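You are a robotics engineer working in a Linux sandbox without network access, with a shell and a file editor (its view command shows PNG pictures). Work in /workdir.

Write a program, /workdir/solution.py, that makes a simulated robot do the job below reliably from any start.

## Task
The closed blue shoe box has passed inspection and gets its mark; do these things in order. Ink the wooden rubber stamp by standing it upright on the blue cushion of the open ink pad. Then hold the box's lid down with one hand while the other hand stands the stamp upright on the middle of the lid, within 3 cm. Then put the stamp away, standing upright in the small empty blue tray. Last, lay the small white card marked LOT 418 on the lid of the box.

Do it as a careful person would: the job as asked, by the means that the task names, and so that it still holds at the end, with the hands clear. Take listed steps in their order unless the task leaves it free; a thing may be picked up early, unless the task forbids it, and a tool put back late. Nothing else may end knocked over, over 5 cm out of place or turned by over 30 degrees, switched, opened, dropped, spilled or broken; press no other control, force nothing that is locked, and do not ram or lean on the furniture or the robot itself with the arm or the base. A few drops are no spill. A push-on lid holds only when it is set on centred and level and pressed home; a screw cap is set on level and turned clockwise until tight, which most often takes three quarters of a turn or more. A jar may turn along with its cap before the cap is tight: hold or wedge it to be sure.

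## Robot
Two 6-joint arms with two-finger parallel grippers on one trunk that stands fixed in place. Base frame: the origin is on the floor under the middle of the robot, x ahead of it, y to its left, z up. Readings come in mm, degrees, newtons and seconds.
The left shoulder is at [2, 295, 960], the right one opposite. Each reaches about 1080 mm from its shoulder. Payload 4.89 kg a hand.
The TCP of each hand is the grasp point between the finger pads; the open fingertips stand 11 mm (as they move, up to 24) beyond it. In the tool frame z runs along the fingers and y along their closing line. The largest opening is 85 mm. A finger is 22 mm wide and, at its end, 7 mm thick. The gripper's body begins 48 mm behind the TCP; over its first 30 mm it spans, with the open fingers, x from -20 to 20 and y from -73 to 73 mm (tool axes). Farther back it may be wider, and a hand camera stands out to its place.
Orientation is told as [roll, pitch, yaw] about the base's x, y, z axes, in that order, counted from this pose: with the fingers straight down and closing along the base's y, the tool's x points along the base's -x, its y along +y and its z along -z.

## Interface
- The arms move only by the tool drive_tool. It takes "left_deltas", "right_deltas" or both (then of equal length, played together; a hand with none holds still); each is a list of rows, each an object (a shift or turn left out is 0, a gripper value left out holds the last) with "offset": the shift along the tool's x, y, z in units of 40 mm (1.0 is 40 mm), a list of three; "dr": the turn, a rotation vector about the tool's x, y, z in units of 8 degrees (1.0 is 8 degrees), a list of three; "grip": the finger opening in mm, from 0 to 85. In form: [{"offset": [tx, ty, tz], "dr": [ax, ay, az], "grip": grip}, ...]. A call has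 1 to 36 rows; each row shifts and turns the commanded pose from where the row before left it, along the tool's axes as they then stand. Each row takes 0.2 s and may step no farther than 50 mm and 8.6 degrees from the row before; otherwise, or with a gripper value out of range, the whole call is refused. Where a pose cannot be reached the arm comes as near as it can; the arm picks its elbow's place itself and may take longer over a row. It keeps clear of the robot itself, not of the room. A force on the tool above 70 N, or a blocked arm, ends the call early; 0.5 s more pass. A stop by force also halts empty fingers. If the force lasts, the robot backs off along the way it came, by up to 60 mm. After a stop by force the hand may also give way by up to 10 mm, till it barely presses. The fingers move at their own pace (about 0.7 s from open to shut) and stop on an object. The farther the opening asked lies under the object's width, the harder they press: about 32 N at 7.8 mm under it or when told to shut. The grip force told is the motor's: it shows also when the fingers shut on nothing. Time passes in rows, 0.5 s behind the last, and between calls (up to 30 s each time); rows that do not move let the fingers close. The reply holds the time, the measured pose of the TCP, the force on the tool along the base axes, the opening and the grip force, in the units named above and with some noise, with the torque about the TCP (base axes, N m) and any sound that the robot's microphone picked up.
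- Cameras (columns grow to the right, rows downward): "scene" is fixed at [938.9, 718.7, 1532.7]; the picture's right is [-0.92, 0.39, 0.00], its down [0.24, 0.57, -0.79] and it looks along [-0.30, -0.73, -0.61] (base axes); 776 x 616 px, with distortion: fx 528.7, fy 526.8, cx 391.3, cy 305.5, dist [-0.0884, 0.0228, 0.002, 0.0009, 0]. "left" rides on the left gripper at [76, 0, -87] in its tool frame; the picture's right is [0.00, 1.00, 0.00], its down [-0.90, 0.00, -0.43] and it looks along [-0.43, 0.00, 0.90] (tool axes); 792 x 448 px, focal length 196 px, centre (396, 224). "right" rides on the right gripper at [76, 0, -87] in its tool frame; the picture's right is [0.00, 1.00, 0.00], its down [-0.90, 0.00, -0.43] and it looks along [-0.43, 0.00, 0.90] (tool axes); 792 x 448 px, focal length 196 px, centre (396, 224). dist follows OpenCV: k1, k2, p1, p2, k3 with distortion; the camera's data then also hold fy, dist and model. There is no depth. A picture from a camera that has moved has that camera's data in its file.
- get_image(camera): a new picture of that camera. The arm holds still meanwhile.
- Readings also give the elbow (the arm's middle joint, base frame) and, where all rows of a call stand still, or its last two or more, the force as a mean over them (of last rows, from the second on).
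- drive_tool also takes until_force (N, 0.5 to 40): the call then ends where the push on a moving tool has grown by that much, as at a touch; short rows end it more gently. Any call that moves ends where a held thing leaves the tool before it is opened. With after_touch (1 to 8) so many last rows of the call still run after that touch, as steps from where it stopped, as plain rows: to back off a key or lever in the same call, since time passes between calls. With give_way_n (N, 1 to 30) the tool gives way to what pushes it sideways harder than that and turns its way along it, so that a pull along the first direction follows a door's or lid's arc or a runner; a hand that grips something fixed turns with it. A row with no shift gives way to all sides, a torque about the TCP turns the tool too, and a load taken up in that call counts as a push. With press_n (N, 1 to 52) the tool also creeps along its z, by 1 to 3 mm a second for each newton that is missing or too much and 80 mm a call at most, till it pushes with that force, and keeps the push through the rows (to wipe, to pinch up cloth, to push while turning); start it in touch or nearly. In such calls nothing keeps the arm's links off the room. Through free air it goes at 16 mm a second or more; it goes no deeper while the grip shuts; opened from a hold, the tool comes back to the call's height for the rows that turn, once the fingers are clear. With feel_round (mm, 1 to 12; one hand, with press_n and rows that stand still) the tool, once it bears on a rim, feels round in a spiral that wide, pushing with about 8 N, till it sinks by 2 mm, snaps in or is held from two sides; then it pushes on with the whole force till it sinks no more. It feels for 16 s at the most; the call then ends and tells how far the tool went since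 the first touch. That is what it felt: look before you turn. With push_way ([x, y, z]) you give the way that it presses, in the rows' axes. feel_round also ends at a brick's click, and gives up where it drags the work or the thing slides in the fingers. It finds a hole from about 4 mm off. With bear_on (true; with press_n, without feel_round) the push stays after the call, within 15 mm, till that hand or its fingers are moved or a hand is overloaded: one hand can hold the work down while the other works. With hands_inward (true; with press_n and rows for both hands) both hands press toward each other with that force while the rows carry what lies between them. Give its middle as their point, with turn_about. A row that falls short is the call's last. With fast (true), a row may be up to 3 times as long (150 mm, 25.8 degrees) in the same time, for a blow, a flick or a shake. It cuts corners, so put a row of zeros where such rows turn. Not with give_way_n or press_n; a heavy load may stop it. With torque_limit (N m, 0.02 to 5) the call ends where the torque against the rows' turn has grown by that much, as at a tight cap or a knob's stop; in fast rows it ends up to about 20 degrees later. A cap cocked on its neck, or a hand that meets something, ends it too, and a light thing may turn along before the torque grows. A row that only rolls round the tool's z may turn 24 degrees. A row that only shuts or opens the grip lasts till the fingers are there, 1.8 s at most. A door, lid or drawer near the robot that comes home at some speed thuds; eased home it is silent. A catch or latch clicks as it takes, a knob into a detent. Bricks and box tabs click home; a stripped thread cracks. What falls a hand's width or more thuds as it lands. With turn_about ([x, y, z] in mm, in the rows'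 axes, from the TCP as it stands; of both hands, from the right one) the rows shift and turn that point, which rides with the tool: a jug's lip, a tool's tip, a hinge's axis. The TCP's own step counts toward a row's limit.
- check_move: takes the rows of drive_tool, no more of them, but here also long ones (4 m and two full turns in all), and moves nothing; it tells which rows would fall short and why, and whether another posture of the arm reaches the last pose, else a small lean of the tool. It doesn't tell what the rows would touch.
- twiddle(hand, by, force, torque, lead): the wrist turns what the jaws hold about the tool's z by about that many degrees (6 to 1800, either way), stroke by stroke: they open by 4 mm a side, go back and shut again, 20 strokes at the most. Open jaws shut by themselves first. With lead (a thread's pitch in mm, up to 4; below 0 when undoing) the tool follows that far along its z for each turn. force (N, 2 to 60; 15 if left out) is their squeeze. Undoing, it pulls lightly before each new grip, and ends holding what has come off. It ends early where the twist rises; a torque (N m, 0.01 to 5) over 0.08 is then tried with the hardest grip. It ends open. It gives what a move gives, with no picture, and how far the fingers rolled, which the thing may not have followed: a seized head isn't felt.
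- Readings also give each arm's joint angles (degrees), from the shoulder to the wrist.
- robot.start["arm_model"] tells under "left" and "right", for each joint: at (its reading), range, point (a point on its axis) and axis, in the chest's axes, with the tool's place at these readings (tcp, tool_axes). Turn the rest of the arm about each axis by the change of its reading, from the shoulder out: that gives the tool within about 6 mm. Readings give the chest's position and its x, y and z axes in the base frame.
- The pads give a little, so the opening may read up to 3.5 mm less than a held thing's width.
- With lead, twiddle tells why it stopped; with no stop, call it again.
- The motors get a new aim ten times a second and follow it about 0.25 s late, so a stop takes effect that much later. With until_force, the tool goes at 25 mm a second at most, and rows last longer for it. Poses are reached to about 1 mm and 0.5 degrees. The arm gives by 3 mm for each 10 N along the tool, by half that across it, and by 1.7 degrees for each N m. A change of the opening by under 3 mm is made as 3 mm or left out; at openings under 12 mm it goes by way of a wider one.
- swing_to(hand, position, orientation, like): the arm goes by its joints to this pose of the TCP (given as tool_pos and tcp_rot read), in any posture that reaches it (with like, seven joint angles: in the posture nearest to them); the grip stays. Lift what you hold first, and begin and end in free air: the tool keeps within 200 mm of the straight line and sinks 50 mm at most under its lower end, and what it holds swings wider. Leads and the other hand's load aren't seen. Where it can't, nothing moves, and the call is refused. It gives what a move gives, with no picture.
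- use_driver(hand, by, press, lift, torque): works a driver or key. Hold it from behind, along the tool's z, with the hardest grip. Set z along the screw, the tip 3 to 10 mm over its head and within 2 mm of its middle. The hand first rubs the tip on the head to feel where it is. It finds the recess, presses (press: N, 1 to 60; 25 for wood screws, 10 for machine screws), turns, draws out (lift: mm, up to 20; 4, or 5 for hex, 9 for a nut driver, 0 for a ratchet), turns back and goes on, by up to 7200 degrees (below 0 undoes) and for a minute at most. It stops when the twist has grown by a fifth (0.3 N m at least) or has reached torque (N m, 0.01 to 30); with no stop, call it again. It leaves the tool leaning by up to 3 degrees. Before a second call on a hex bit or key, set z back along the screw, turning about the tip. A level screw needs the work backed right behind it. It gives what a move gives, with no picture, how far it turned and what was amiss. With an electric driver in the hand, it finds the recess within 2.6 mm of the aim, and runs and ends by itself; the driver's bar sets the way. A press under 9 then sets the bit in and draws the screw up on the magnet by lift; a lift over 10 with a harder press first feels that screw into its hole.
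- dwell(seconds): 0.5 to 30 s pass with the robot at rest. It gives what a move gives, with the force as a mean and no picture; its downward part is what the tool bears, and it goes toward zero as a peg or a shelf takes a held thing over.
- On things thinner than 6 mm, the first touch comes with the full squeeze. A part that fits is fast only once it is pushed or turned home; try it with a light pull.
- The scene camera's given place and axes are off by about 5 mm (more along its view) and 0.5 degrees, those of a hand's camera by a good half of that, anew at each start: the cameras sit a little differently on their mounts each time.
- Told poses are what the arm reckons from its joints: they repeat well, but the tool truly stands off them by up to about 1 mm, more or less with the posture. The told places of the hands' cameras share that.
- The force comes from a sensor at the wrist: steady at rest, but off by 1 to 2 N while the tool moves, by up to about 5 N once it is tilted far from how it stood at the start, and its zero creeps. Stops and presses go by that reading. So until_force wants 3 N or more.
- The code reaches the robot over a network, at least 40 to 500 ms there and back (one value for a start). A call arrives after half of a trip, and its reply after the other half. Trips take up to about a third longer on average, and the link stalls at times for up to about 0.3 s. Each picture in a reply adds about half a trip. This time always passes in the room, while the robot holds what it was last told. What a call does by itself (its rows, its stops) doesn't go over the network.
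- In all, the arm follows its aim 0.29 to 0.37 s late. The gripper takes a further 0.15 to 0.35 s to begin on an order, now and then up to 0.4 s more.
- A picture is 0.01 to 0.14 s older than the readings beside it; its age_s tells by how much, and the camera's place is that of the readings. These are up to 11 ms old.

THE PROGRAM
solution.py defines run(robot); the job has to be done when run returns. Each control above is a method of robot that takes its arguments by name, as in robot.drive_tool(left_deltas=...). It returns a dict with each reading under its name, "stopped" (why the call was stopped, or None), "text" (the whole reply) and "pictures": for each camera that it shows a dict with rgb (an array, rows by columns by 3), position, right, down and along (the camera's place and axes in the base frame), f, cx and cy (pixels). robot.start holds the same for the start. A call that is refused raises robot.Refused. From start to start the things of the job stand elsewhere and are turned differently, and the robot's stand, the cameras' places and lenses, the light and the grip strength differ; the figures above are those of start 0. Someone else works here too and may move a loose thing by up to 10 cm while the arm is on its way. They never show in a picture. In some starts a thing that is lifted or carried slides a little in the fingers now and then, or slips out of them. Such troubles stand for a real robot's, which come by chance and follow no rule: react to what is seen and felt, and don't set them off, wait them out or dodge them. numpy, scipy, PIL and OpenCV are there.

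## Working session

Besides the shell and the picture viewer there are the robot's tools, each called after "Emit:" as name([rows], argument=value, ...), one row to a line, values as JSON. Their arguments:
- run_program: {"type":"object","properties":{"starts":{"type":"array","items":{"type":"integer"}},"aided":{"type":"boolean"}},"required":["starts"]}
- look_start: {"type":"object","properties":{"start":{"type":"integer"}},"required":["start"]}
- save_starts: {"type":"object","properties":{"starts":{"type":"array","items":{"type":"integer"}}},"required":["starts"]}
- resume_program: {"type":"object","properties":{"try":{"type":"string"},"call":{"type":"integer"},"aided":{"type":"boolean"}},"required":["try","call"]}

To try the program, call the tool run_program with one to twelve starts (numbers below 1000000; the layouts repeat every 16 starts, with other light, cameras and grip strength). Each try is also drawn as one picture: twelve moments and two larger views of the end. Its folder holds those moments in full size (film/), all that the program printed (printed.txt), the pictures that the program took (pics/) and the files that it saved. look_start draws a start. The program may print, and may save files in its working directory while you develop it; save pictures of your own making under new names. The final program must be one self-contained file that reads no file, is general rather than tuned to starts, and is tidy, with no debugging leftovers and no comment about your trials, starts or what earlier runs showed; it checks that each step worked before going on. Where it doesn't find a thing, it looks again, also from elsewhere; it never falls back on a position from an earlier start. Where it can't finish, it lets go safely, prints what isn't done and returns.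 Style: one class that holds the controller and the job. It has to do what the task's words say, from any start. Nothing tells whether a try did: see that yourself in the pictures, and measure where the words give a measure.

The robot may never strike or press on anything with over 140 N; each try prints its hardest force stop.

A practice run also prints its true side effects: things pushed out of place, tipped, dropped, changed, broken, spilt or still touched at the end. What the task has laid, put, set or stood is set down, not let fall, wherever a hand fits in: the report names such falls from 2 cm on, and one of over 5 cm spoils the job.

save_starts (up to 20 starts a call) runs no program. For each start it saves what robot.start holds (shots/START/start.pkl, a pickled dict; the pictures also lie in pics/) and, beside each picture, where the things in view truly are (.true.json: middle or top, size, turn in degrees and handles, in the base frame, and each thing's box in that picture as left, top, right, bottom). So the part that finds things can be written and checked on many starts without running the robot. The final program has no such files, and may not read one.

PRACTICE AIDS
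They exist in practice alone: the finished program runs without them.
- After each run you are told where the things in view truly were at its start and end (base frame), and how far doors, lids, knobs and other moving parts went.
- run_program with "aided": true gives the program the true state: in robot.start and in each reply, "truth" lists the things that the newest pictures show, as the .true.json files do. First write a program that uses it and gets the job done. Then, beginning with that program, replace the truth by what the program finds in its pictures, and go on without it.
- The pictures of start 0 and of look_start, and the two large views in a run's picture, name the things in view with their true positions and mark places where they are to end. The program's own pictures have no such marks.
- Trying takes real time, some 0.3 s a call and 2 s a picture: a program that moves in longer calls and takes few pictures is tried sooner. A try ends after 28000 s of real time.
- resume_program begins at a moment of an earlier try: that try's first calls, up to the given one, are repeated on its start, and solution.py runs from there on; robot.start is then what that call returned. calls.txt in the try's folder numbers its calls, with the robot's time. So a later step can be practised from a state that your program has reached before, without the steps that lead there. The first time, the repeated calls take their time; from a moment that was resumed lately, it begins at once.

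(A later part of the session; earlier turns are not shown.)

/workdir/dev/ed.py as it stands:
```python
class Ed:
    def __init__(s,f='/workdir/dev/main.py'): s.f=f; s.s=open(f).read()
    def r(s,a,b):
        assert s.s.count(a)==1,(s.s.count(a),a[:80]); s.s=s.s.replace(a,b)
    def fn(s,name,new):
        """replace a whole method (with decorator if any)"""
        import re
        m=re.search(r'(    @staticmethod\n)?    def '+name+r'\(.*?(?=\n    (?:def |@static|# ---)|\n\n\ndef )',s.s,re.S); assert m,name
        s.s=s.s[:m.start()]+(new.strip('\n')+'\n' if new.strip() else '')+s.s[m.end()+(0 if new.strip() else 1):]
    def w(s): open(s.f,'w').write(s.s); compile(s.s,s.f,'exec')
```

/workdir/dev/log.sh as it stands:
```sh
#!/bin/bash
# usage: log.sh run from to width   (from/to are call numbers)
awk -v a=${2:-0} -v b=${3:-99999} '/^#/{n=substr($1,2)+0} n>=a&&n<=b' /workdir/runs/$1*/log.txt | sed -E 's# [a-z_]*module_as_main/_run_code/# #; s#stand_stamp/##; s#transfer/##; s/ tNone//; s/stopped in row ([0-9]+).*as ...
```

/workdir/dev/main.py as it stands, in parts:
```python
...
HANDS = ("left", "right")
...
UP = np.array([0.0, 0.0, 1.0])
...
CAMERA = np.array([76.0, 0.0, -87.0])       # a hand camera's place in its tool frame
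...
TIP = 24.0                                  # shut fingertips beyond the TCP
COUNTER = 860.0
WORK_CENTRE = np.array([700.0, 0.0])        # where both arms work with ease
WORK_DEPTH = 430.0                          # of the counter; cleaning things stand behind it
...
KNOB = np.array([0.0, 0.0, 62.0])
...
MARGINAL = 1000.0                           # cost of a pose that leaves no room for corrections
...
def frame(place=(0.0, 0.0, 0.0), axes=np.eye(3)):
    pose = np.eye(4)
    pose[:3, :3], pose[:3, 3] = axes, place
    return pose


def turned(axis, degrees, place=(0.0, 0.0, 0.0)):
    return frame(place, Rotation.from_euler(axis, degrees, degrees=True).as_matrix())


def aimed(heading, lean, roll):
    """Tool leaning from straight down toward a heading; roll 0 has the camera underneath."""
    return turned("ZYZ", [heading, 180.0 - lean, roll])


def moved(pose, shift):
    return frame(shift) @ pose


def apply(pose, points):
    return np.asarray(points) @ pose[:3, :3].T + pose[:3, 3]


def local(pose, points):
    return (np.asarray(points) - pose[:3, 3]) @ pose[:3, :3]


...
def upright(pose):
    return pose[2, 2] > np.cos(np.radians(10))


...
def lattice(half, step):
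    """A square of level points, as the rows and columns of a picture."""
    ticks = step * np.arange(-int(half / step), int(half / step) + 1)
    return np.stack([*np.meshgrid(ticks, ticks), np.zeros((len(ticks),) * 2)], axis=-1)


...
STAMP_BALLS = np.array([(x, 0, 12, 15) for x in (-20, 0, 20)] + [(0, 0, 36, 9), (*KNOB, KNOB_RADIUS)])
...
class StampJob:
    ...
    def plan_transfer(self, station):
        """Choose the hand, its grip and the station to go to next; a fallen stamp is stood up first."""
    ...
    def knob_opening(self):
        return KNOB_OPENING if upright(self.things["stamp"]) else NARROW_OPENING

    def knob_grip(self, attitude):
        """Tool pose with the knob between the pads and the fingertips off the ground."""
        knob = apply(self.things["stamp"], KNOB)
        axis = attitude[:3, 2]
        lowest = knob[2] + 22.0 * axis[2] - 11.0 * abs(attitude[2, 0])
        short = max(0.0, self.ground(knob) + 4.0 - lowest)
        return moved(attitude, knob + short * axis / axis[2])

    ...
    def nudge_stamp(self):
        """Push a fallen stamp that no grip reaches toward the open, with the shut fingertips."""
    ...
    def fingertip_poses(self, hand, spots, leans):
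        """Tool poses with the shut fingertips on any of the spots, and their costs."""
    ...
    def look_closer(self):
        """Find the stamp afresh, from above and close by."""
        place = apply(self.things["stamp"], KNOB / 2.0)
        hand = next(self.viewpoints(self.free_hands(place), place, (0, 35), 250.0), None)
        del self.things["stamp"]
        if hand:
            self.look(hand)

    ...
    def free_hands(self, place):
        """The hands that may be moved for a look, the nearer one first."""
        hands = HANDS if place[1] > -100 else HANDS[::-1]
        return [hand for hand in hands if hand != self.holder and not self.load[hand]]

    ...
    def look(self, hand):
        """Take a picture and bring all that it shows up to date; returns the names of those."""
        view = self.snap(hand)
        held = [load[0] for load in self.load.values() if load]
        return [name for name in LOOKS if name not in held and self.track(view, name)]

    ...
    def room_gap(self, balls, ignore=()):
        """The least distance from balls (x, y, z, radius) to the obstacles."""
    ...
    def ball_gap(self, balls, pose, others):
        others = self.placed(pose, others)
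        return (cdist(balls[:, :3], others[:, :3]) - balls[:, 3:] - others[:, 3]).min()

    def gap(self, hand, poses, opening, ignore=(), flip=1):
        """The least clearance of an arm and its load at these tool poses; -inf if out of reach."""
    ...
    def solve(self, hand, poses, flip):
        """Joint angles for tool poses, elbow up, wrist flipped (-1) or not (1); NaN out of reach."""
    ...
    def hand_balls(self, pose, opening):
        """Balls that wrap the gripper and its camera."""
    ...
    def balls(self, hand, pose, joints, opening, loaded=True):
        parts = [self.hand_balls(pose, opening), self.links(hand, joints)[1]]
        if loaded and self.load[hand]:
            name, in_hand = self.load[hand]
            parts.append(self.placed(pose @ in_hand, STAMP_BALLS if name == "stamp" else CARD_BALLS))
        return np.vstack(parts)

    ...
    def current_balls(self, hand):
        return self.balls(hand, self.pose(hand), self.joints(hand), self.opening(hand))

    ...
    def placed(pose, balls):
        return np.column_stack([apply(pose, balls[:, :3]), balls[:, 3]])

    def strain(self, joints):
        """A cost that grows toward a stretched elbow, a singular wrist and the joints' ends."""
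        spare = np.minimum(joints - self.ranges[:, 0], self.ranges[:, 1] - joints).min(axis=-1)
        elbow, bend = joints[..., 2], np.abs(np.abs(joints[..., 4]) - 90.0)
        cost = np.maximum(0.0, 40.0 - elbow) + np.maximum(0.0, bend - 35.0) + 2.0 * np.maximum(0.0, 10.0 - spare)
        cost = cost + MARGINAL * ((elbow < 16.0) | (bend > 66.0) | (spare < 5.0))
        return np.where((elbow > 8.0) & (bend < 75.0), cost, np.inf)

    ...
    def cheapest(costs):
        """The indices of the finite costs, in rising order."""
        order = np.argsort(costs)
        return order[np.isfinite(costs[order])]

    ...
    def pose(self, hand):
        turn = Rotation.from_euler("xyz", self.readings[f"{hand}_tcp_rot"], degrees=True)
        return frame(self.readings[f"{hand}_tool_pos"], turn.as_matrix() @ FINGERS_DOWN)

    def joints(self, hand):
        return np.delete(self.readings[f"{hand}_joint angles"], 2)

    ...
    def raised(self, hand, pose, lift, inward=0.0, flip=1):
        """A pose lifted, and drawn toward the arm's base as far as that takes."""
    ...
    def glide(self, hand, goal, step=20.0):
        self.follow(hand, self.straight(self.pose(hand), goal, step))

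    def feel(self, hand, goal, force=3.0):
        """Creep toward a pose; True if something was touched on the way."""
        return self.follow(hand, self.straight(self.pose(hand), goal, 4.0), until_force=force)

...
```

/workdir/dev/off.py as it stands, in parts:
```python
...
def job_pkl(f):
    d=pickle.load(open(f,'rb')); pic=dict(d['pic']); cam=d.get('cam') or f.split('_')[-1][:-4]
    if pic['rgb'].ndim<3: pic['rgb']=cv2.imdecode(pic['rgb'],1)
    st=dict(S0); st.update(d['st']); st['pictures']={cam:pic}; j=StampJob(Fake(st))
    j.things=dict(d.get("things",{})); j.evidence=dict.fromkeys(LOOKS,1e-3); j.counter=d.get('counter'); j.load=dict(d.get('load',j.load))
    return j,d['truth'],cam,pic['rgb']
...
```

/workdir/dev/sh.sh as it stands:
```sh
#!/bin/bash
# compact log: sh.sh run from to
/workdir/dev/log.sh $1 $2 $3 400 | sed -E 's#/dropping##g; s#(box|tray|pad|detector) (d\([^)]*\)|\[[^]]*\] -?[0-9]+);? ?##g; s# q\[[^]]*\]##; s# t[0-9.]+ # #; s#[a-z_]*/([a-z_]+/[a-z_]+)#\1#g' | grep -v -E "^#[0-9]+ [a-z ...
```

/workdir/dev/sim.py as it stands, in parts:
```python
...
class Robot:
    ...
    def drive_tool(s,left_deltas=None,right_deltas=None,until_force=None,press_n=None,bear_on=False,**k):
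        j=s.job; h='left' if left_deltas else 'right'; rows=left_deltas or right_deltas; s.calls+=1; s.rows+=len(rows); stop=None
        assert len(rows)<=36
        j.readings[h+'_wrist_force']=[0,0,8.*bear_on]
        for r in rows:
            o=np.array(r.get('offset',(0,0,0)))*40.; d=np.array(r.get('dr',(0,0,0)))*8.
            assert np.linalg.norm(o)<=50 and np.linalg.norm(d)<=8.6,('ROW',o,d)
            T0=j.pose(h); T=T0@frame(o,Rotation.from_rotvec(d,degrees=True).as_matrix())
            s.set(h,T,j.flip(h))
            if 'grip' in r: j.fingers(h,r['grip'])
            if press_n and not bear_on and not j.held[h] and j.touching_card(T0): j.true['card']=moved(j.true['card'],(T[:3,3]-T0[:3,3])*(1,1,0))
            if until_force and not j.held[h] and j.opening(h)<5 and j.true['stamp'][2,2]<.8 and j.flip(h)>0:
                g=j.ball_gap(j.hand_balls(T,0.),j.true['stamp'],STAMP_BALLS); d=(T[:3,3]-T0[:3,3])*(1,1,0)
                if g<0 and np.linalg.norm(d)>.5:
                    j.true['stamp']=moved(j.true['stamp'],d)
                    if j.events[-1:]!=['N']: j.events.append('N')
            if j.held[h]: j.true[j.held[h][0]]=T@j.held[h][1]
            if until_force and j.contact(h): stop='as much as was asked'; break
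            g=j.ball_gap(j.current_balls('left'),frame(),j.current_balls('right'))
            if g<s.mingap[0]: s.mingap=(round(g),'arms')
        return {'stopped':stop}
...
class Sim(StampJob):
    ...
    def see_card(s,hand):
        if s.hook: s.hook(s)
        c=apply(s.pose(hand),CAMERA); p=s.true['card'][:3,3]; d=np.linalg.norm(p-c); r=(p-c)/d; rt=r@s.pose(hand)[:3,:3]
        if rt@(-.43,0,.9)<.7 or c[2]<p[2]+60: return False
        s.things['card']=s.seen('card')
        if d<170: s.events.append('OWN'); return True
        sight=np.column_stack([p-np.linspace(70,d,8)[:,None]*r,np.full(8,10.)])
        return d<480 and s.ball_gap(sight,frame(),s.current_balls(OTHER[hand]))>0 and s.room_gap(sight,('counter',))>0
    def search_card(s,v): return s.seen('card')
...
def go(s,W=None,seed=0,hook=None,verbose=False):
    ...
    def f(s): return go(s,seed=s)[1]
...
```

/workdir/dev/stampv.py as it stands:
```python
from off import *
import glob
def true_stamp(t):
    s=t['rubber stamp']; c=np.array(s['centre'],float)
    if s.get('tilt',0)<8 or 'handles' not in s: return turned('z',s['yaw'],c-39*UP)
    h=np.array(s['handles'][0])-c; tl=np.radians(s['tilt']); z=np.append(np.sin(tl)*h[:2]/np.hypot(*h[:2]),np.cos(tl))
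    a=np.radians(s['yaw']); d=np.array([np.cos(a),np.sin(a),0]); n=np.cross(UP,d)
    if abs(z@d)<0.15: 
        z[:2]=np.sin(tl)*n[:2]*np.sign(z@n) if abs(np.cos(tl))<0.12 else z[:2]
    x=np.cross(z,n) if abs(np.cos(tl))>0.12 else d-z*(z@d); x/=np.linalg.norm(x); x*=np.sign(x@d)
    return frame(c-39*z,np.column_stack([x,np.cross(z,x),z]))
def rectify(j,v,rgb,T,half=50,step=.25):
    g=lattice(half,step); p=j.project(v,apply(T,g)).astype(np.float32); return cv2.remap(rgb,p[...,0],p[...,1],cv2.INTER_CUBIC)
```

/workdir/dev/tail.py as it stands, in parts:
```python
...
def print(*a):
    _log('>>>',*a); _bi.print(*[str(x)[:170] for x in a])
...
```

View /tmp/m.png

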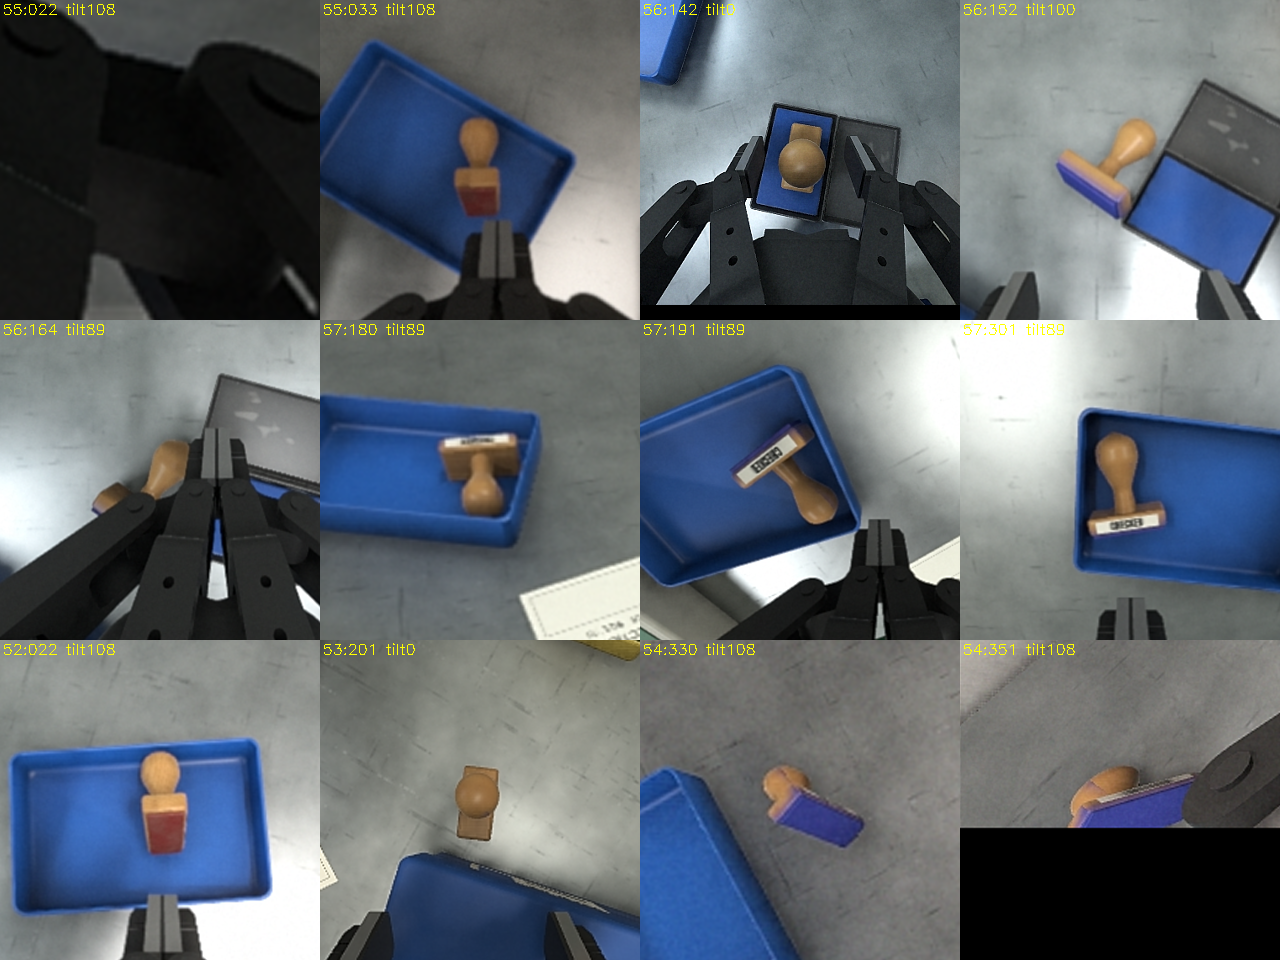

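```bash
cd /workdir/dev; cat > /tmp/e.py <<'EOF'
import sys; sys.path.insert(0,'/workdir/dev')
from ed import Ed
e=Ed()
e.fn('touch_down','''
    def touch_down(self, hand, tool, above, below):
        """Lower the tool until it bears on something, which must be this near above or below the pose."""
        self.glide(hand, moved(tool, (above + 4.0) * UP), step=12)
        touched = self.feel(hand, moved(tool, -below * UP))
        if not touched or self.pose(hand)[2, 3] > tool[2, 3] + above:
            self.glide(hand, self.raised(hand, tool, 40.0), step=12)
            raise RuntimeError(f"the {hand} hand met no support at the expected height")
''')
e.r('self.touch_down(hand, tool, 16.0)','self.touch_down(hand, tool, 16.0, 36.0)')
e.r('self.touch_down(hand, tool, 8.0)','self.touch_down(hand, tool, 8.0, 8.0)')
e.r('self.touch_down(hand, tool, 6.0)','self.touch_down(hand, tool, 6.0, 6.0)')
e.r('''        in_reach = height > 0 or local(self.counter, place)[0] < WORK_DEPTH
        return in_reach and self.ground(place) == COUNTER + height
''','''        depth, along, _ = local(self.counter, place)
        cluttered = height == 0 and depth > WORK_DEPTH and along < 50
        return not cluttered and self.ground(place) == COUNTER + height
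''')
e.r('''# of the counter; cleaning things stand behind it''','''# on the right, cleaning things stand behind it''')
e.r('''                if not upright(self.things["stamp"]):
                    self.nudge_stamp()
                self.look_closer()
''','''                self.nudge_stamp()
                self.look_closer()
''')
e.r('"""Push a fallen stamp that no grip','"""Push a stamp that no grip')
e.fn('plan_nudge','''
    def plan_nudge(self):
        """Hand, tool pose low beside the stamp, and a push that gives the knob room or brings it nearer."""
        body = self.placed(self.things["stamp"], STAMP_BALLS)
        ground, passable = self.ground(body[-2, :3]), ("counter", "stamp", "hollow")
        pushes = []
        for ball, heading, run_up in product(body, range(0, 360, 20), (14.0, 22.0, 34.0)):
            way = turned("z", heading)[:3, 0]
            after, ahead = self.placed(frame(30.0 * way), body), ball[:3] + 55.0 * way
            if ball[2] < ground + 35 and self.ground(ahead) == ground and local(self.counter, ahead)[0] > 40 and (
                    self.room_gap(after, passable) > min(0.0, self.room_gap(body, passable)) - 1.0):
                cost = (np.linalg.norm(after[-1, :2] - WORK_CENTRE) + np.linalg.norm(ball[:2] - body[-1, :2])
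                        + 0.2 * run_up - 2.0 * min(40.0, self.room_gap(after[-1:], passable)))
                spot = np.append((ball[:3] - (ball[3] + run_up) * way)[:2], ground + 7.0)
                track = np.linspace((*spot, 6.0), (*spot + (run_up + 22.0) * way, 6.0), 12)
                if self.room_gap(track, passable) > 2:
                    pushes.append((cost, spot, track[-1, :3] - spot))
        for _, spot, shift in sorted(pushes, key=lambda push: push[0]):
            for hand in self.free_hands(spot):
                tools, costs = self.fingertip_poses(hand, [spot], range(0, 60, 10))
                for tool in tools[self.cheapest(costs)]:
                    path = [moved(tool, step) for step in (70 * UP, 35 * UP, *np.linspace(0 * UP, shift, 6))]
                    if self.ball_gap(self.hand_balls(tool, 0.0), frame(), body) > 2 and (
                            self.gap(hand, path, 0.0, ("stamp", "hollow", "other arm")) > 2):
                        return hand, tool, shift
        self.look_closer()
        raise RuntimeError("the stamp is out of reach")
''')
e.w()
EOF
./py /tmp/e.py; cat > t11.py <<'EOF'
from stampv import *
for a in sys.argv[1:]:
    run,n=a.split(':'); f=min(glob.glob(f'../runs/{run}/c*_[lr]*.pkl'),key=lambda f:abs(int(f.split('/c')[-1][:3])-int(n)-.1))
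    j,t,cam,rgb=job_pkl(f); j.look(cam); j.things['stamp']=true_stamp(t); j.things.setdefault('card',frame((0,0,0))); j.look_closer=lambda:None
    if 'top' in t['ink pad']: j.pad_lid=j.pad_lid*5
    T=j.things['stamp']; print(a,'knob',apply(T,KNOB).round(),'axis',T[:3,2].round(2))
    for hand in HANDS:
        A=list(product(range(-180,180,10),range(0,60,5),(0,180))); G=np.array([j.knob_grip(aimed(*x)) for x in A])
        st=j.strain(j.solve(hand,G,1))+j.strain(j.solve(hand,frame(25*UP)@G,1)); ok=np.where(st<MARGINAL)[0]; R=[]
        for i in ok:
            g=G[i]; gap=j.gap(hand,[g@frame(-b*UP) for b in(0,35,70)],j.knob_opening(),('stamp','other arm','hollow'))
            fg=j.ball_gap(np.vstack([j.hand_balls(g,o) for o in(31,46)]),T,STAMP_BALLS[:-1]); R.append((min(gap-1,fg-2),A[i],round(gap),round(fg)))
        R.sort(key=lambda r:-r[0]); print('  ',hand,len(ok),sum(r[0]>0 for r in R),[r[1:] for r in R[:4]])
    t0=time.time(); p=j.plan_transfer('tray'); print('   plan',p and (p.hand,p.target,round(p.cost)),round(time.time()-t0,1))
    if p is None:
        t0=time.time()
        try: h,tool,sh=j.plan_nudge(); print('   nudge',h,Rotation.from_matrix(tool[:3,:3]).as_euler('ZYZ',degrees=True).round(),(apply(tool,TIP*UP)-apply(T,KNOB)).round(),sh.round(),round(time.time()-t0,1))
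        except RuntimeError as e: print('   ',e,round(time.time()-t0,1))
EOF
./py t11.py 015_start52:20 015_start53:200 015_start54:330 015_start55:20 015_start56:152 015_start57:177 015_start57:300 014_start49:68 2>&1 | grep -v -i "warn\|as_euler"
```

```text
015_start52:20 knob [1029.  250.  879.] axis [ 0.89  0.33 -0.31]
   left 140 0 [((0, 20, 0), 0, -5), ((10, 25, 0), 4, -6), ((10, 25, 180), 4, -6), ((20, 25, 0), 8, -7)]
   right 0 0 []
   plan None 0.3
   nudge left [-45. 130. 180.] [-21.  11.  -0.] [-22. -38.   0.] 0.6
015_start53:200 knob [ 875. -166.  922.] axis [0. 0. 1.]
   left 88 0 [((-90, 55, 0), -14, 10), ((-90, 55, 180), -14, 10), ((-80, 55, 0), -19, 10), ((-80, 55, 180), -19, 10)]
Traceback (most recent call last):
  File "/workdir/dev/t11.py", line 12, in <module>
    fg=j.ball_gap(np.vstack([j.hand_balls(g,o) for o in(31,46)]),T,STAMP_BALLS[:-1]); R.append((min(gap-1,fg-2),A[i],round(gap),round(fg)))
                                                                                                                     ~~~~~^^^^^
OverflowError: cannot convert float infinity to integer
```

```bash
cd /workdir/dev; sed -i 's/A\[i\],round(gap),round(fg)/A[i],round(max(gap,-99)),round(fg)/' t11.py; ./py t11.py 015_start53:200 015_start54:330 015_start55:20 015_start56:152 015_start57:177 015_start57:300 014_start49:68 2>&1 | grep -v -i "warn\|as_euler"; ./sh.sh 015_start51 128 160 | head -50
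```

```text
015_start53:200 knob [ 875. -166.  922.] axis [0. 0. 1.]
   left 88 0 [((-90, 55, 0), -14, 10), ((-90, 55, 180), -14, 10), ((-80, 55, 0), -19, 10), ((-80, 55, 180), -19, 10)]
   right 538 26 [((-170, 0, 180), 10, 7), ((10, 0, 0), 10, 7), ((-180, 0, 180), 10, 7), ((0, 0, 0), 10, 7)]
   plan None 2.1
   nudge right [135. 180.   0.] [ 25. -29. -55.] [-8. 43.  0.] 3.5
015_start54:330 knob [1059.  269.  875.] axis [ 0.88  0.37 -0.31]
   left 95 0 [((10, 30, 0), 7, -10), ((10, 30, 180), 7, -10), ((-60, 50, 0), -12, -11), ((-60, 50, 180), -12, -11)]
   right 0 0 []
   plan None 0.2
   nudge left [-45. 140. 180.] [-19.  16.  -1.] [-28. -48.   0.] 1.5
015_start55:20 knob [1011.  244.  879.] axis [ 0.91  0.27 -0.31]
   left 169 0 [((10, 20, 0), -1, -2), ((10, 20, 180), -1, -2), ((0, 20, 0), 2, -3), ((20, 20, 0), -5, -2)]
   right 0 0 []
   plan None 0.3
   nudge left [-30. 140.   0.] [ 5. 26. -2.] [-28. -48.   0.] 1.0
015_start56:152 knob [955.  72. 875.] axis [ 0.76 -0.63 -0.17]
   left 187 0 [((-60, 20, 0), -3, -3), ((-60, 20, 180), -3, -3), ((-50, 30, 0), -4, -2), ((-50, 30, 180), -4, -2)]
   right 77 0 [((0, 35, 0), -4, -8), ((0, 35, 180), -4, -8), ((70, 40, 0), -9, -9), ((70, 40, 180), -9, -9)]
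   plan None 0.5
   nudge left [ 15. 150. 180.] [ 24. -23.  -3.] [-18.  31.   0.] 0.3
015_start57:177 knob [751. 303. 880.] axis [-0.99  0.1   0.02]
   left 774 0 [((-150, 30, 0), -4, -2), ((-150, 30, 180), -4, -2), ((-150, 25, 0), -5, -1), ((-150, 25, 180), -5, -1)]
   right 109 0 [((20, 35, 0), -7, 3), ((20, 35, 180), -7, 3), ((0, 40, 0), -7, 10), ((0, 40, 180), -7, 10)]
   plan None 1.1
    the stamp is out of reach 0.7
015_start57:300 knob [803. 301. 880.] axis [-0.99 -0.16  0.02]
   left 718 0 [((-10, 5, 0), -5, 7), ((-10, 5, 180), -5, 7), ((-10, 10, 0), -5, 6), ((-10, 10, 180), -5, 6)]
   right 59 0 [((20, 50, 0), -6, 9), ((20, 50, 180), -6, 9), ((20, 55, 0), -6, 10), ((20, 55, 180), -6, 10)]
   plan None 0.8
    the stamp is out of reach 0.8
014_start49:68 knob [978. 260. 876.] axis [0.5  0.87 0.02]
   left 248 0 [((40, 40, 0), -4, -3), ((40, 40, 180), -4, -3), ((50, 20, 0), -4, 9), ((50, 20, 180), -4, 9)]
   right 0 0 []
   plan None 0.4
   nudge left [  0. 160.   0.] [33. 19. -6.] [-28. -23.   0.] 0.4
#128 survey/viewpoints  r 9r p[719.8,-4.5,1156.8] F[1.7,0,0.1] o0.0 
     look 0.5s stamp d(19,-14,35deg) true[944,-93,906] tilt18 up-0.3
#130 survey/look_closer/viewpoints  r 27r p[923.4,-102.2,1039.7] F[0.1,-0.3,-0.1] o0.0 
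     look 0.4s stamp d(31,-7,67deg) true[944,-93,906] tilt18 up-0.3
     plan_transfer 0.3s None
     plan_nudge 1.7s ('left',[-45,130,180],[28,-48,0])
#132 nudge_stamp/park/travel  r 19r p[440.1,-301.2,1207.8] F[0.9,-0.2,-0.4] o0.0 
#133 nudge_stamp/travel/set_fingers  l 2r p[697.2,176.9,1156.7] F[1.2,-0.6,0.3] o0.0 
#134 nudge_stamp/travel  l 15r p[963.9,-52.8,960.8] F[0.7,-1.2,0.9] o0.0 
     look 0.4s stamp d(1,-9,-2deg) true[944,-93,906] tilt18 up1.0
>>> box: the stamp is not where it was seen
     plan_transfer 0.6s ('right','box',[-40,140,180])
#136 park/travel  l 22r p[500,301.8,1208.2] F[0.8,-0.1,0.2] o0.0 
#137 pick_stamp/travel/set_fingers  r 2r p[440.1,-301,1207.9] F[0.4,-0.3,-0.1] o61.9 
#138 pick_stamp/travel  r 28r p[911.2,-73.5,976] F[-1.4,-0.1,-1.4] o61.9 
     look 0.2s stamp d(3,0,2deg) true[944,-93,906] tilt18 up1.0
#140 pick_stamp/glide  r 3r p[927.2,-75.7,952.7] F[-1.4,-0.1,-0.6] o61.9 
#141 pick_stamp/glide  r 6r p[946.5,-92.1,922.2] F[-1.7,0.3,-0.3] o61.9 
     look 0.4s stamp d(-6,17,2deg) true[944,-93,906] tilt18 up-0.3
#143 pick_stamp/let_go/set_fingers  r 2r p[946.4,-92.3,922.3] F[-1.5,0.3,-0.4] o61.9 
#144 pick_stamp/let_go/glide  r 8r p[911.6,-63.5,976.1] F[-1.4,-0.3,-0.8] o61.9 
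>>> box: the stamp is not where it was seen
     plan_transfer 0.6s None
     plan_nudge 3.3s ('left',[-45,130,180],[41,-15,0])
#145 nudge_stamp/park/travel  r 19r p[500.6,-302,1208.6] F[0.5,-0.2,-0.3] o61.9 
#146 nudge_stamp/travel  l 21r p[901.4,-58.1,958.5] F[1.6,-0.9,0.6] o0.0 
     look 0.4s stamp d(9,-7,12deg) true[944,-93,906] tilt18 up1.0
>>> box: the stamp is not where it was seen
     plan_transfer 0.5s ('right','box',[-40,135,180])
#148 park/travel  l 21r p[500.9,300.7,1210] F[1.6,-0.8,0.7] o0.0 
#149 pick_stamp/travel  r 22r p[915.5,-69.1,971.7] F[-1.3,0.2,-0.2] o61.9 
     look 0.1s stamp d(4,-3,6deg) true[944,-93,906] tilt18 up1.0
#151 pick_stamp/glide  r 3r p[926.6,-77.8,950.2] F[-1.6,0.6,-0.8] o61.9 
#152 pick_stamp/glide  r 6r p[948.2,-96.6,922.1] F[-1.8,0.3,-0.1] o61.9 
     look 0.4s stamp d(-5,16,-0deg) true[944,-93,906] tilt18 up-0.3
#154 pick_stamp/let_go/set_fingers  r 2r p[948.1,-96.4,922.3] F[-1.9,0.7,-0.3] o61.9 
#155 pick_stamp/let_go/glide  r 8r p[910.1,-64.5,971.7] F[-1,0.3,-1.1] o61.9 
>>> box: the stamp is not where it was seen
     plan_transfer 0.5s None
     plan_nudge 2.6s ('left',[-75,130,180],[43,-36,0])
#156 nudge_stamp/park/travel  r 19r p[499.9,-300,1210.1] F[0.6,-0.6,0.1] o61.9 
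#157 nudge_stamp/travel  l 20r p[905.2,-39.2,960.8] F[0.2,-0.8,1.8] o0.0 
     look 0.2s stamp d(5,10,-0deg) true[944,-93,906] tilt18 up-0.3
>>> box: the stamp is not where it was seen
     plan_transfer 0.5s None
     plan_nudge 2.7s ('left',[-45,130,180],[41,-15,0])
#159 nudge_stamp/travel  l 7r p[912.7,-68,961.7] F[1.3,-1.2,0.8] o0.0 
     look 0.5s stamp d(6,11,-2deg) true[944,-93,906] tilt18 up-0.3
```

```bash
cd /workdir/dev; cat > /tmp/e.py <<'EOF'
import sys; sys.path.insert(0,'/workdir/dev')
from ed import Ed
e=Ed()
e.fn('plan_nudge','''
    def plan_nudge(self):
        """Hand, tool pose low beside the stamp, and the shift that pushes it."""
        body = self.placed(self.things["stamp"], STAMP_BALLS)
        costs, pushes = self.stamp_pushes(body)
        for index in self.thinned(self.cheapest(costs)):
            spot, shift = pushes[index]
            for hand in self.free_hands(spot):
                tools, strains = self.fingertip_poses(hand, [spot], range(0, 60, 10))
                for tool in tools[self.cheapest(strains)]:
                    path = [moved(tool, step) for step in (70 * UP, 35 * UP, *np.linspace(0 * UP, shift, 6))]
                    if self.ball_gap(self.hand_balls(tool, 0.0), body) > 2 and (
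                            self.gap(hand, path, 0.0, ("stamp", "hollow", "other arm")) > 2):
                        return hand, tool, shift
        self.look_closer()
        raise RuntimeError("the stamp is out of reach")

    def stamp_pushes(self, body):
        """Costs, and starts and shifts, of pushes that move only the stamp.

        The cheap ones bring its knob nearer or give it room.
        """
        ground, passable = self.ground(body[-2, :3]), ("counter", "stamp", "hollow")
        spots = [spot for spot in lattice(72.0, 8.0).reshape(-1, 3) + (*body[-2, :2], ground + 7.0)
                 if 9 < self.ball_gap(np.array([[*spot, 0.0]]), body) < 30]
        costs, pushes = [], []
        for heading in range(0, 360, 20):
            way = turned("z", heading)[:3, 0]
            after, ahead = self.placed(frame(25.0 * way), body), body[-2, :3] + 55.0 * way
            if self.ground(ahead) != ground or local(self.counter, ahead)[0] < 40 or (
                    self.room_gap(after, passable) < min(0.0, self.room_gap(body, passable)) - 1.0):
                continue
            cost = np.linalg.norm(after[-1, :2] - WORK_CENTRE) - 2.0 * min(40.0, self.room_gap(after[-1:], passable))
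            for spot in spots:
                track = np.linspace((*spot, 6.0), (*spot + 42.0 * way, 6.0), 12)
                if self.ball_gap(track[:8], body) < -5 and self.room_gap(track, passable) > 2:
                    costs.append(cost + np.linalg.norm(track[7, :2] - body[-1, :2]))
                    pushes.append((spot, 42.0 * way))
        return np.array(costs), pushes
''')
e.fn('ball_gap','''
    @staticmethod
    def ball_gap(balls, others):
        return (cdist(balls[:, :3], others[:, :3]) - balls[:, 3:] - others[:, 3]).min()
''')
e.r('self.ball_gap(fingers, stamp, STAMP_BALLS[:-1])','self.ball_gap(fingers, self.placed(stamp, STAMP_BALLS[:-1]))')
e.s=e.s.replace(', frame(), keep_off)',', keep_off)').replace(', frame(), self.current_balls',', self.current_balls')
e.r('''        order = self.cheapest(np.where(tools[:, 2, 2] < -0.15, costs, np.inf))
        best = None
        for index in chain(order[:30], order[30::1 + len(order) // 30]):
''','''        best = None
        for index in self.thinned(self.cheapest(np.where(tools[:, 2, 2] < -0.15, costs, np.inf))):
''')
e.r('''        return order[np.isfinite(costs[order])]
''','''        return order[np.isfinite(costs[order])]

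    @staticmethod
    def thinned(order):
        """The first few of a long list of choices, and a sample of the rest."""
        return chain(order[:30], order[30::1 + len(order) // 30])
''')
e.r('product(range(-180, 180, 10), range(10, 60, 5), (0, 180))','product(range(-180, 180, 10), (0, *range(10, 60, 5)), (0, 180))')
e.r('''                 + 60.0 * np.hypot(grips[:, 0, 2], grips[:, 1, 2]) + 2.0 * np.maximum(0.0, 75.0 - camera_rise)
''','''                 + 60.0 * np.abs(leans - 0.2) + 2.0 * np.maximum(0.0, 75.0 - camera_rise)
''')
e.r('''        camera_rise = grips[:, 2, :3] @ CAMERA
''','''        leans, camera_rise = np.hypot(grips[:, 0, 2], grips[:, 1, 2]), grips[:, 2, :3] @ CAMERA
''')
e.w()
EOF
./py /tmp/e.py; grep -n "ball_gap" main.py | grep "frame()"; sed -i 's/,frame(),j.current_balls/,j.current_balls/; s/,frame(),s.current_balls/,s.current_balls/; s/j.hand_balls(T,0.),j.true\[.stamp.\],STAMP_BALLS)/j.hand_balls(T,0.),j.placed(j.true["stamp"],STAMP_BALLS))/' sim.py; sed -i 's/,T,STAMP_BALLS\[:-1\])/,j.placed(T,STAMP_BALLS[:-1]))/' t11.py; ./py t11.py 015_start52:20 015_start53:200 015_start54:330 015_start55:20 015_start56:152 015_start57:177 015_start57:300 014_start49:68 2>&1 | grep -v -i "warn\|as_euler\|^   [lr]"; ./py sim.py
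```

```text
015_start52:20 knob [1029.  250.  879.] axis [ 0.89  0.33 -0.31]
   plan None 0.3
   nudge left [-45. 140.  -0.] [-1. 25. -2.] [ -7. -41.   0.] 0.2
015_start53:200 knob [ 875. -166.  922.] axis [0. 0. 1.]
   plan ('right', 'counter', 70) 2.4
015_start54:330 knob [1059.  269.  875.] axis [ 0.88  0.37 -0.31]
   plan None 0.2
   nudge left [-45. 140. 180.] [23. 16. -1.] [-21. -36.   0.] 0.2
015_start55:20 knob [1011.  244.  879.] axis [ 0.91  0.27 -0.31]
   plan None 0.4
   nudge left [-30. 140.   0.] [16. 29. -2.] [-21. -36.   0.] 0.4
015_start56:152 knob [955.  72. 875.] axis [ 0.76 -0.63 -0.17]
   plan None 0.5
   nudge left [-30. 150.   0.] [ 28. -28.  -3.] [-21.  36.   0.] 0.2
015_start57:177 knob [751. 303. 880.] axis [-0.99  0.1   0.02]
   plan None 1.3
   nudge left [120. 170.   0.] [12. 31. -8.] [42.  0.  0.] 0.4
015_start57:300 knob [803. 301. 880.] axis [-0.99 -0.16  0.02]
   plan None 1.0
   nudge left [105. 170. 180.] [15. 31. -8.] [32. 27.  0.] 0.1
014_start49:68 knob [978. 260. 876.] axis [0.5  0.87 0.02]
   plan None 0.4
   nudge left [-30. 160. 180.] [28. 20. -6.] [-21. -36.   0.] 0.2
OK   0 90c 862r gap51 6s l:s@14 l:s@130 r:s@3 r:c@130 0 
OK   1 79c 736r gap32 6s l:s@14 l:s@130 l:s@3 r:c@130 0 
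OK   2 75c 671r gap42 7s l:s@14 l:s@130 l:s@3 r:c@130 0 
OK   3 81c 747r gap61 4s r:s@14 r:s@130 r:s@3 r:c@130 0 
OK   4 91c 844r gap28 7s l:s@14 r:s@130 l:s@3 r:c@130 1 putting the stamp away: the stamp is not where it was seen
OK   5 86c 784r gap33 8s l:s@14 l:s@130 l:s@3 r:c@130 1 putting the stamp away: the stamp is not where it was seen
OK   6 83c 781r gap51 5s l:s@14 r:s@130 l:s@3 r:c@130 0 
OK   7 102c 954r gap-43 11s l:s@14 r:s@130 l:s@3 r:c@130 4 putting the stamp away: the stamp is not where it was seen | putting the stamp away: no free way for the left hand
OK   8 87c 808r gap45 7s l:s@14 l:s@130 r:s@3 r:c@130 1 inking the stamp: the stamp is not where it was seen
OK   9 81c 760r gap43 5s l:s@14 r:s@130 l:s@3 r:c@130 0 
OK   10 85c 799r gap52 5s l:s@14 l:s@130 l:s@3 r:c@130 0 
OK   11 79c 691r gap32 7s l:s@14 l:s@130 l:s@3 r:c@130 0 
OK   12 82c 831r gap44 5s l:s@14 r:s@130 r:s@3 r:c@130 0 
OK   13 79c 732r gap48 5s l:s@14 l:s@130 l:s@3 r:c@130 0 
OK   14 76c 684r gap63 6s l:s@14 l:s@130 l:s@3 r:c@130 0 
OK   15 82c 779r gap34 6s l:s@14 l:s@130 l:s@3 r:c@130 0 
```

```bash
cd /workdir/dev; cat > t12.py <<'EOF'
from sim import *
import traceback
d=Robot.drive_tool
def spy(s,**k):
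    r=d(s,**k); j=s.job; h='left' if 'left_deltas' in k else 'right'
    g=j.ball_gap(j.current_balls('left'),j.current_balls('right'))
    print('  ','/'.join(f.name for f in traceback.extract_stack()[-5:-2]),h[0],len(k[h+'_deltas']),j.pose(h)[:3,3].round(),j.joints(h).round(),round(g),s.mingap[0],file=sys.stderr) if 38<s.calls<66 else 0
    return r
Robot.drive_tool=spy
print(go(7,seed=7)[1])
EOF
./py t12.py 2>&1 | cut -c1-170
```

```text
   stand_stamp/pick_stamp/travel l 24 [ 691. -315. 1092.] [ 34.  50.  52. 151.  62. 158.] 152 97
   stand_stamp/pick_stamp/glide l 3 [ 700. -339. 1075.] [ 35.  55.  45. 150.  62. 158.] 149 97
   stand_stamp/pick_stamp/glide l 6 [ 711. -369. 1052.] [ 37.  62.  35. 147.  63. 159.] 151 97
   stand_stamp/pick_stamp/let_go l 2 [ 711. -369. 1052.] [ 37.  62.  35. 147.  63. 159.] 151 97
   pick_stamp/let_go/glide l 8 [ 692. -316. 1092.] [ 34.  50.  51. 151.  62. 158.] 152 97
   stand_stamp/pick_stamp/travel l 36 [ 685. -341. 1077.] [ 43.  53.  46. 149.  92. -31.] 34 34
   stand_stamp/pick_stamp/travel l 27 [ 662. -344. 1092.] [  50.   55.   42.  148.  114. -162.] -43 -43
   stand_stamp/pick_stamp/glide l 3 [ 679. -356. 1075.] [  49.   60.   36.  147.  114. -162.] -17 -43
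   stand_stamp/pick_stamp/glide l 6 [ 709. -367. 1052.] [  48.   67.   25.  144.  113. -163.] 15 -43
   stand_stamp/pick_stamp/let_go l 2 [ 709. -367. 1052.] [  48.   67.   25.  144.  113. -163.] 15 -43
   pick_stamp/let_go/glide l 8 [ 656. -347. 1092.] [  50.   55.   43.  148.  114. -162.] -42 -43
   stand_stamp/pick_stamp/travel l 1 [ 663. -350. 1092.] [  50.   56.   40.  147.  114. -162.] -38 -43
   stand_stamp/pick_stamp/glide l 3 [ 678. -362. 1075.] [  50.   61.   34.  146.  114. -162.] -17 -43
   stand_stamp/pick_stamp/glide l 6 [ 709. -373. 1052.] [  49.   69.   22.  142.  113. -163.] 17 -43
   stand_stamp/pick_stamp/let_go l 2 [ 709. -373. 1052.] [  49.   69.   22.  142.  113. -163.] 17 -43
   pick_stamp/let_go/glide l 8 [ 655. -354. 1092.] [  51.   56.   41.  147.  115. -161.] -43 -43
   stand_stamp/pick_stamp/travel l 36 [ 693. -340. 1069.] [ 39.  54.  44. 144.  77.  24.] 94 -43
   stand_stamp/pick_stamp/travel l 26 [ 700. -309. 1092.] [ 32.  52.  46. 142.  52. 147.] 174 -43
   stand_stamp/pick_stamp/glide l 4 [ 707. -334. 1075.] [ 33.  57.  39. 141.  53. 149.] 183 -43
   stand_stamp/pick_stamp/glide l 6 [ 712. -367. 1052.] [ 35.  64.  29. 139.  54. 150.] 180 -43
   <lambda>/stand_stamp/pick_stamp l 2 [ 712. -367. 1052.] [ 35.  64.  29. 139.  54. 150.] 180 -43
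   stand_stamp/pick_stamp/glide l 5 [ 712. -367. 1076.] [ 35.  64.  26. 135.  54. 150.] 171 -43
   carry_stamp/lower_stamp/travel l 36 [904.  94. 969.] [  5.  48.  76. 173.  63. 159.] 399 -43
   carry_stamp/lower_stamp/travel l 14 [979. 275. 969.] [ -5.  51.  70. 172.  67. 162.] 449 -43
   carry_stamp/lower_stamp/travel l 1 [982. 276. 969.] [ -5.  51.  69. 172.  67. 162.] 449 -43
   lower_stamp/touch_down/glide l 4 [982. 276. 945.] [ -5.  53.  70. 174.  67. 162.] 449 -43
   lower_stamp/touch_down/feel l 20 [982. 276. 924.] [ -5.  54.  70. 176.  67. 162.] 449 -43
OK   7 102c 954r gap-43 10s l:s@14 r:s@130 l:s@3 r:c@130 4 putting the stamp away: the stamp is not where it was seen | putting the stamp away: no free way for the left h
```

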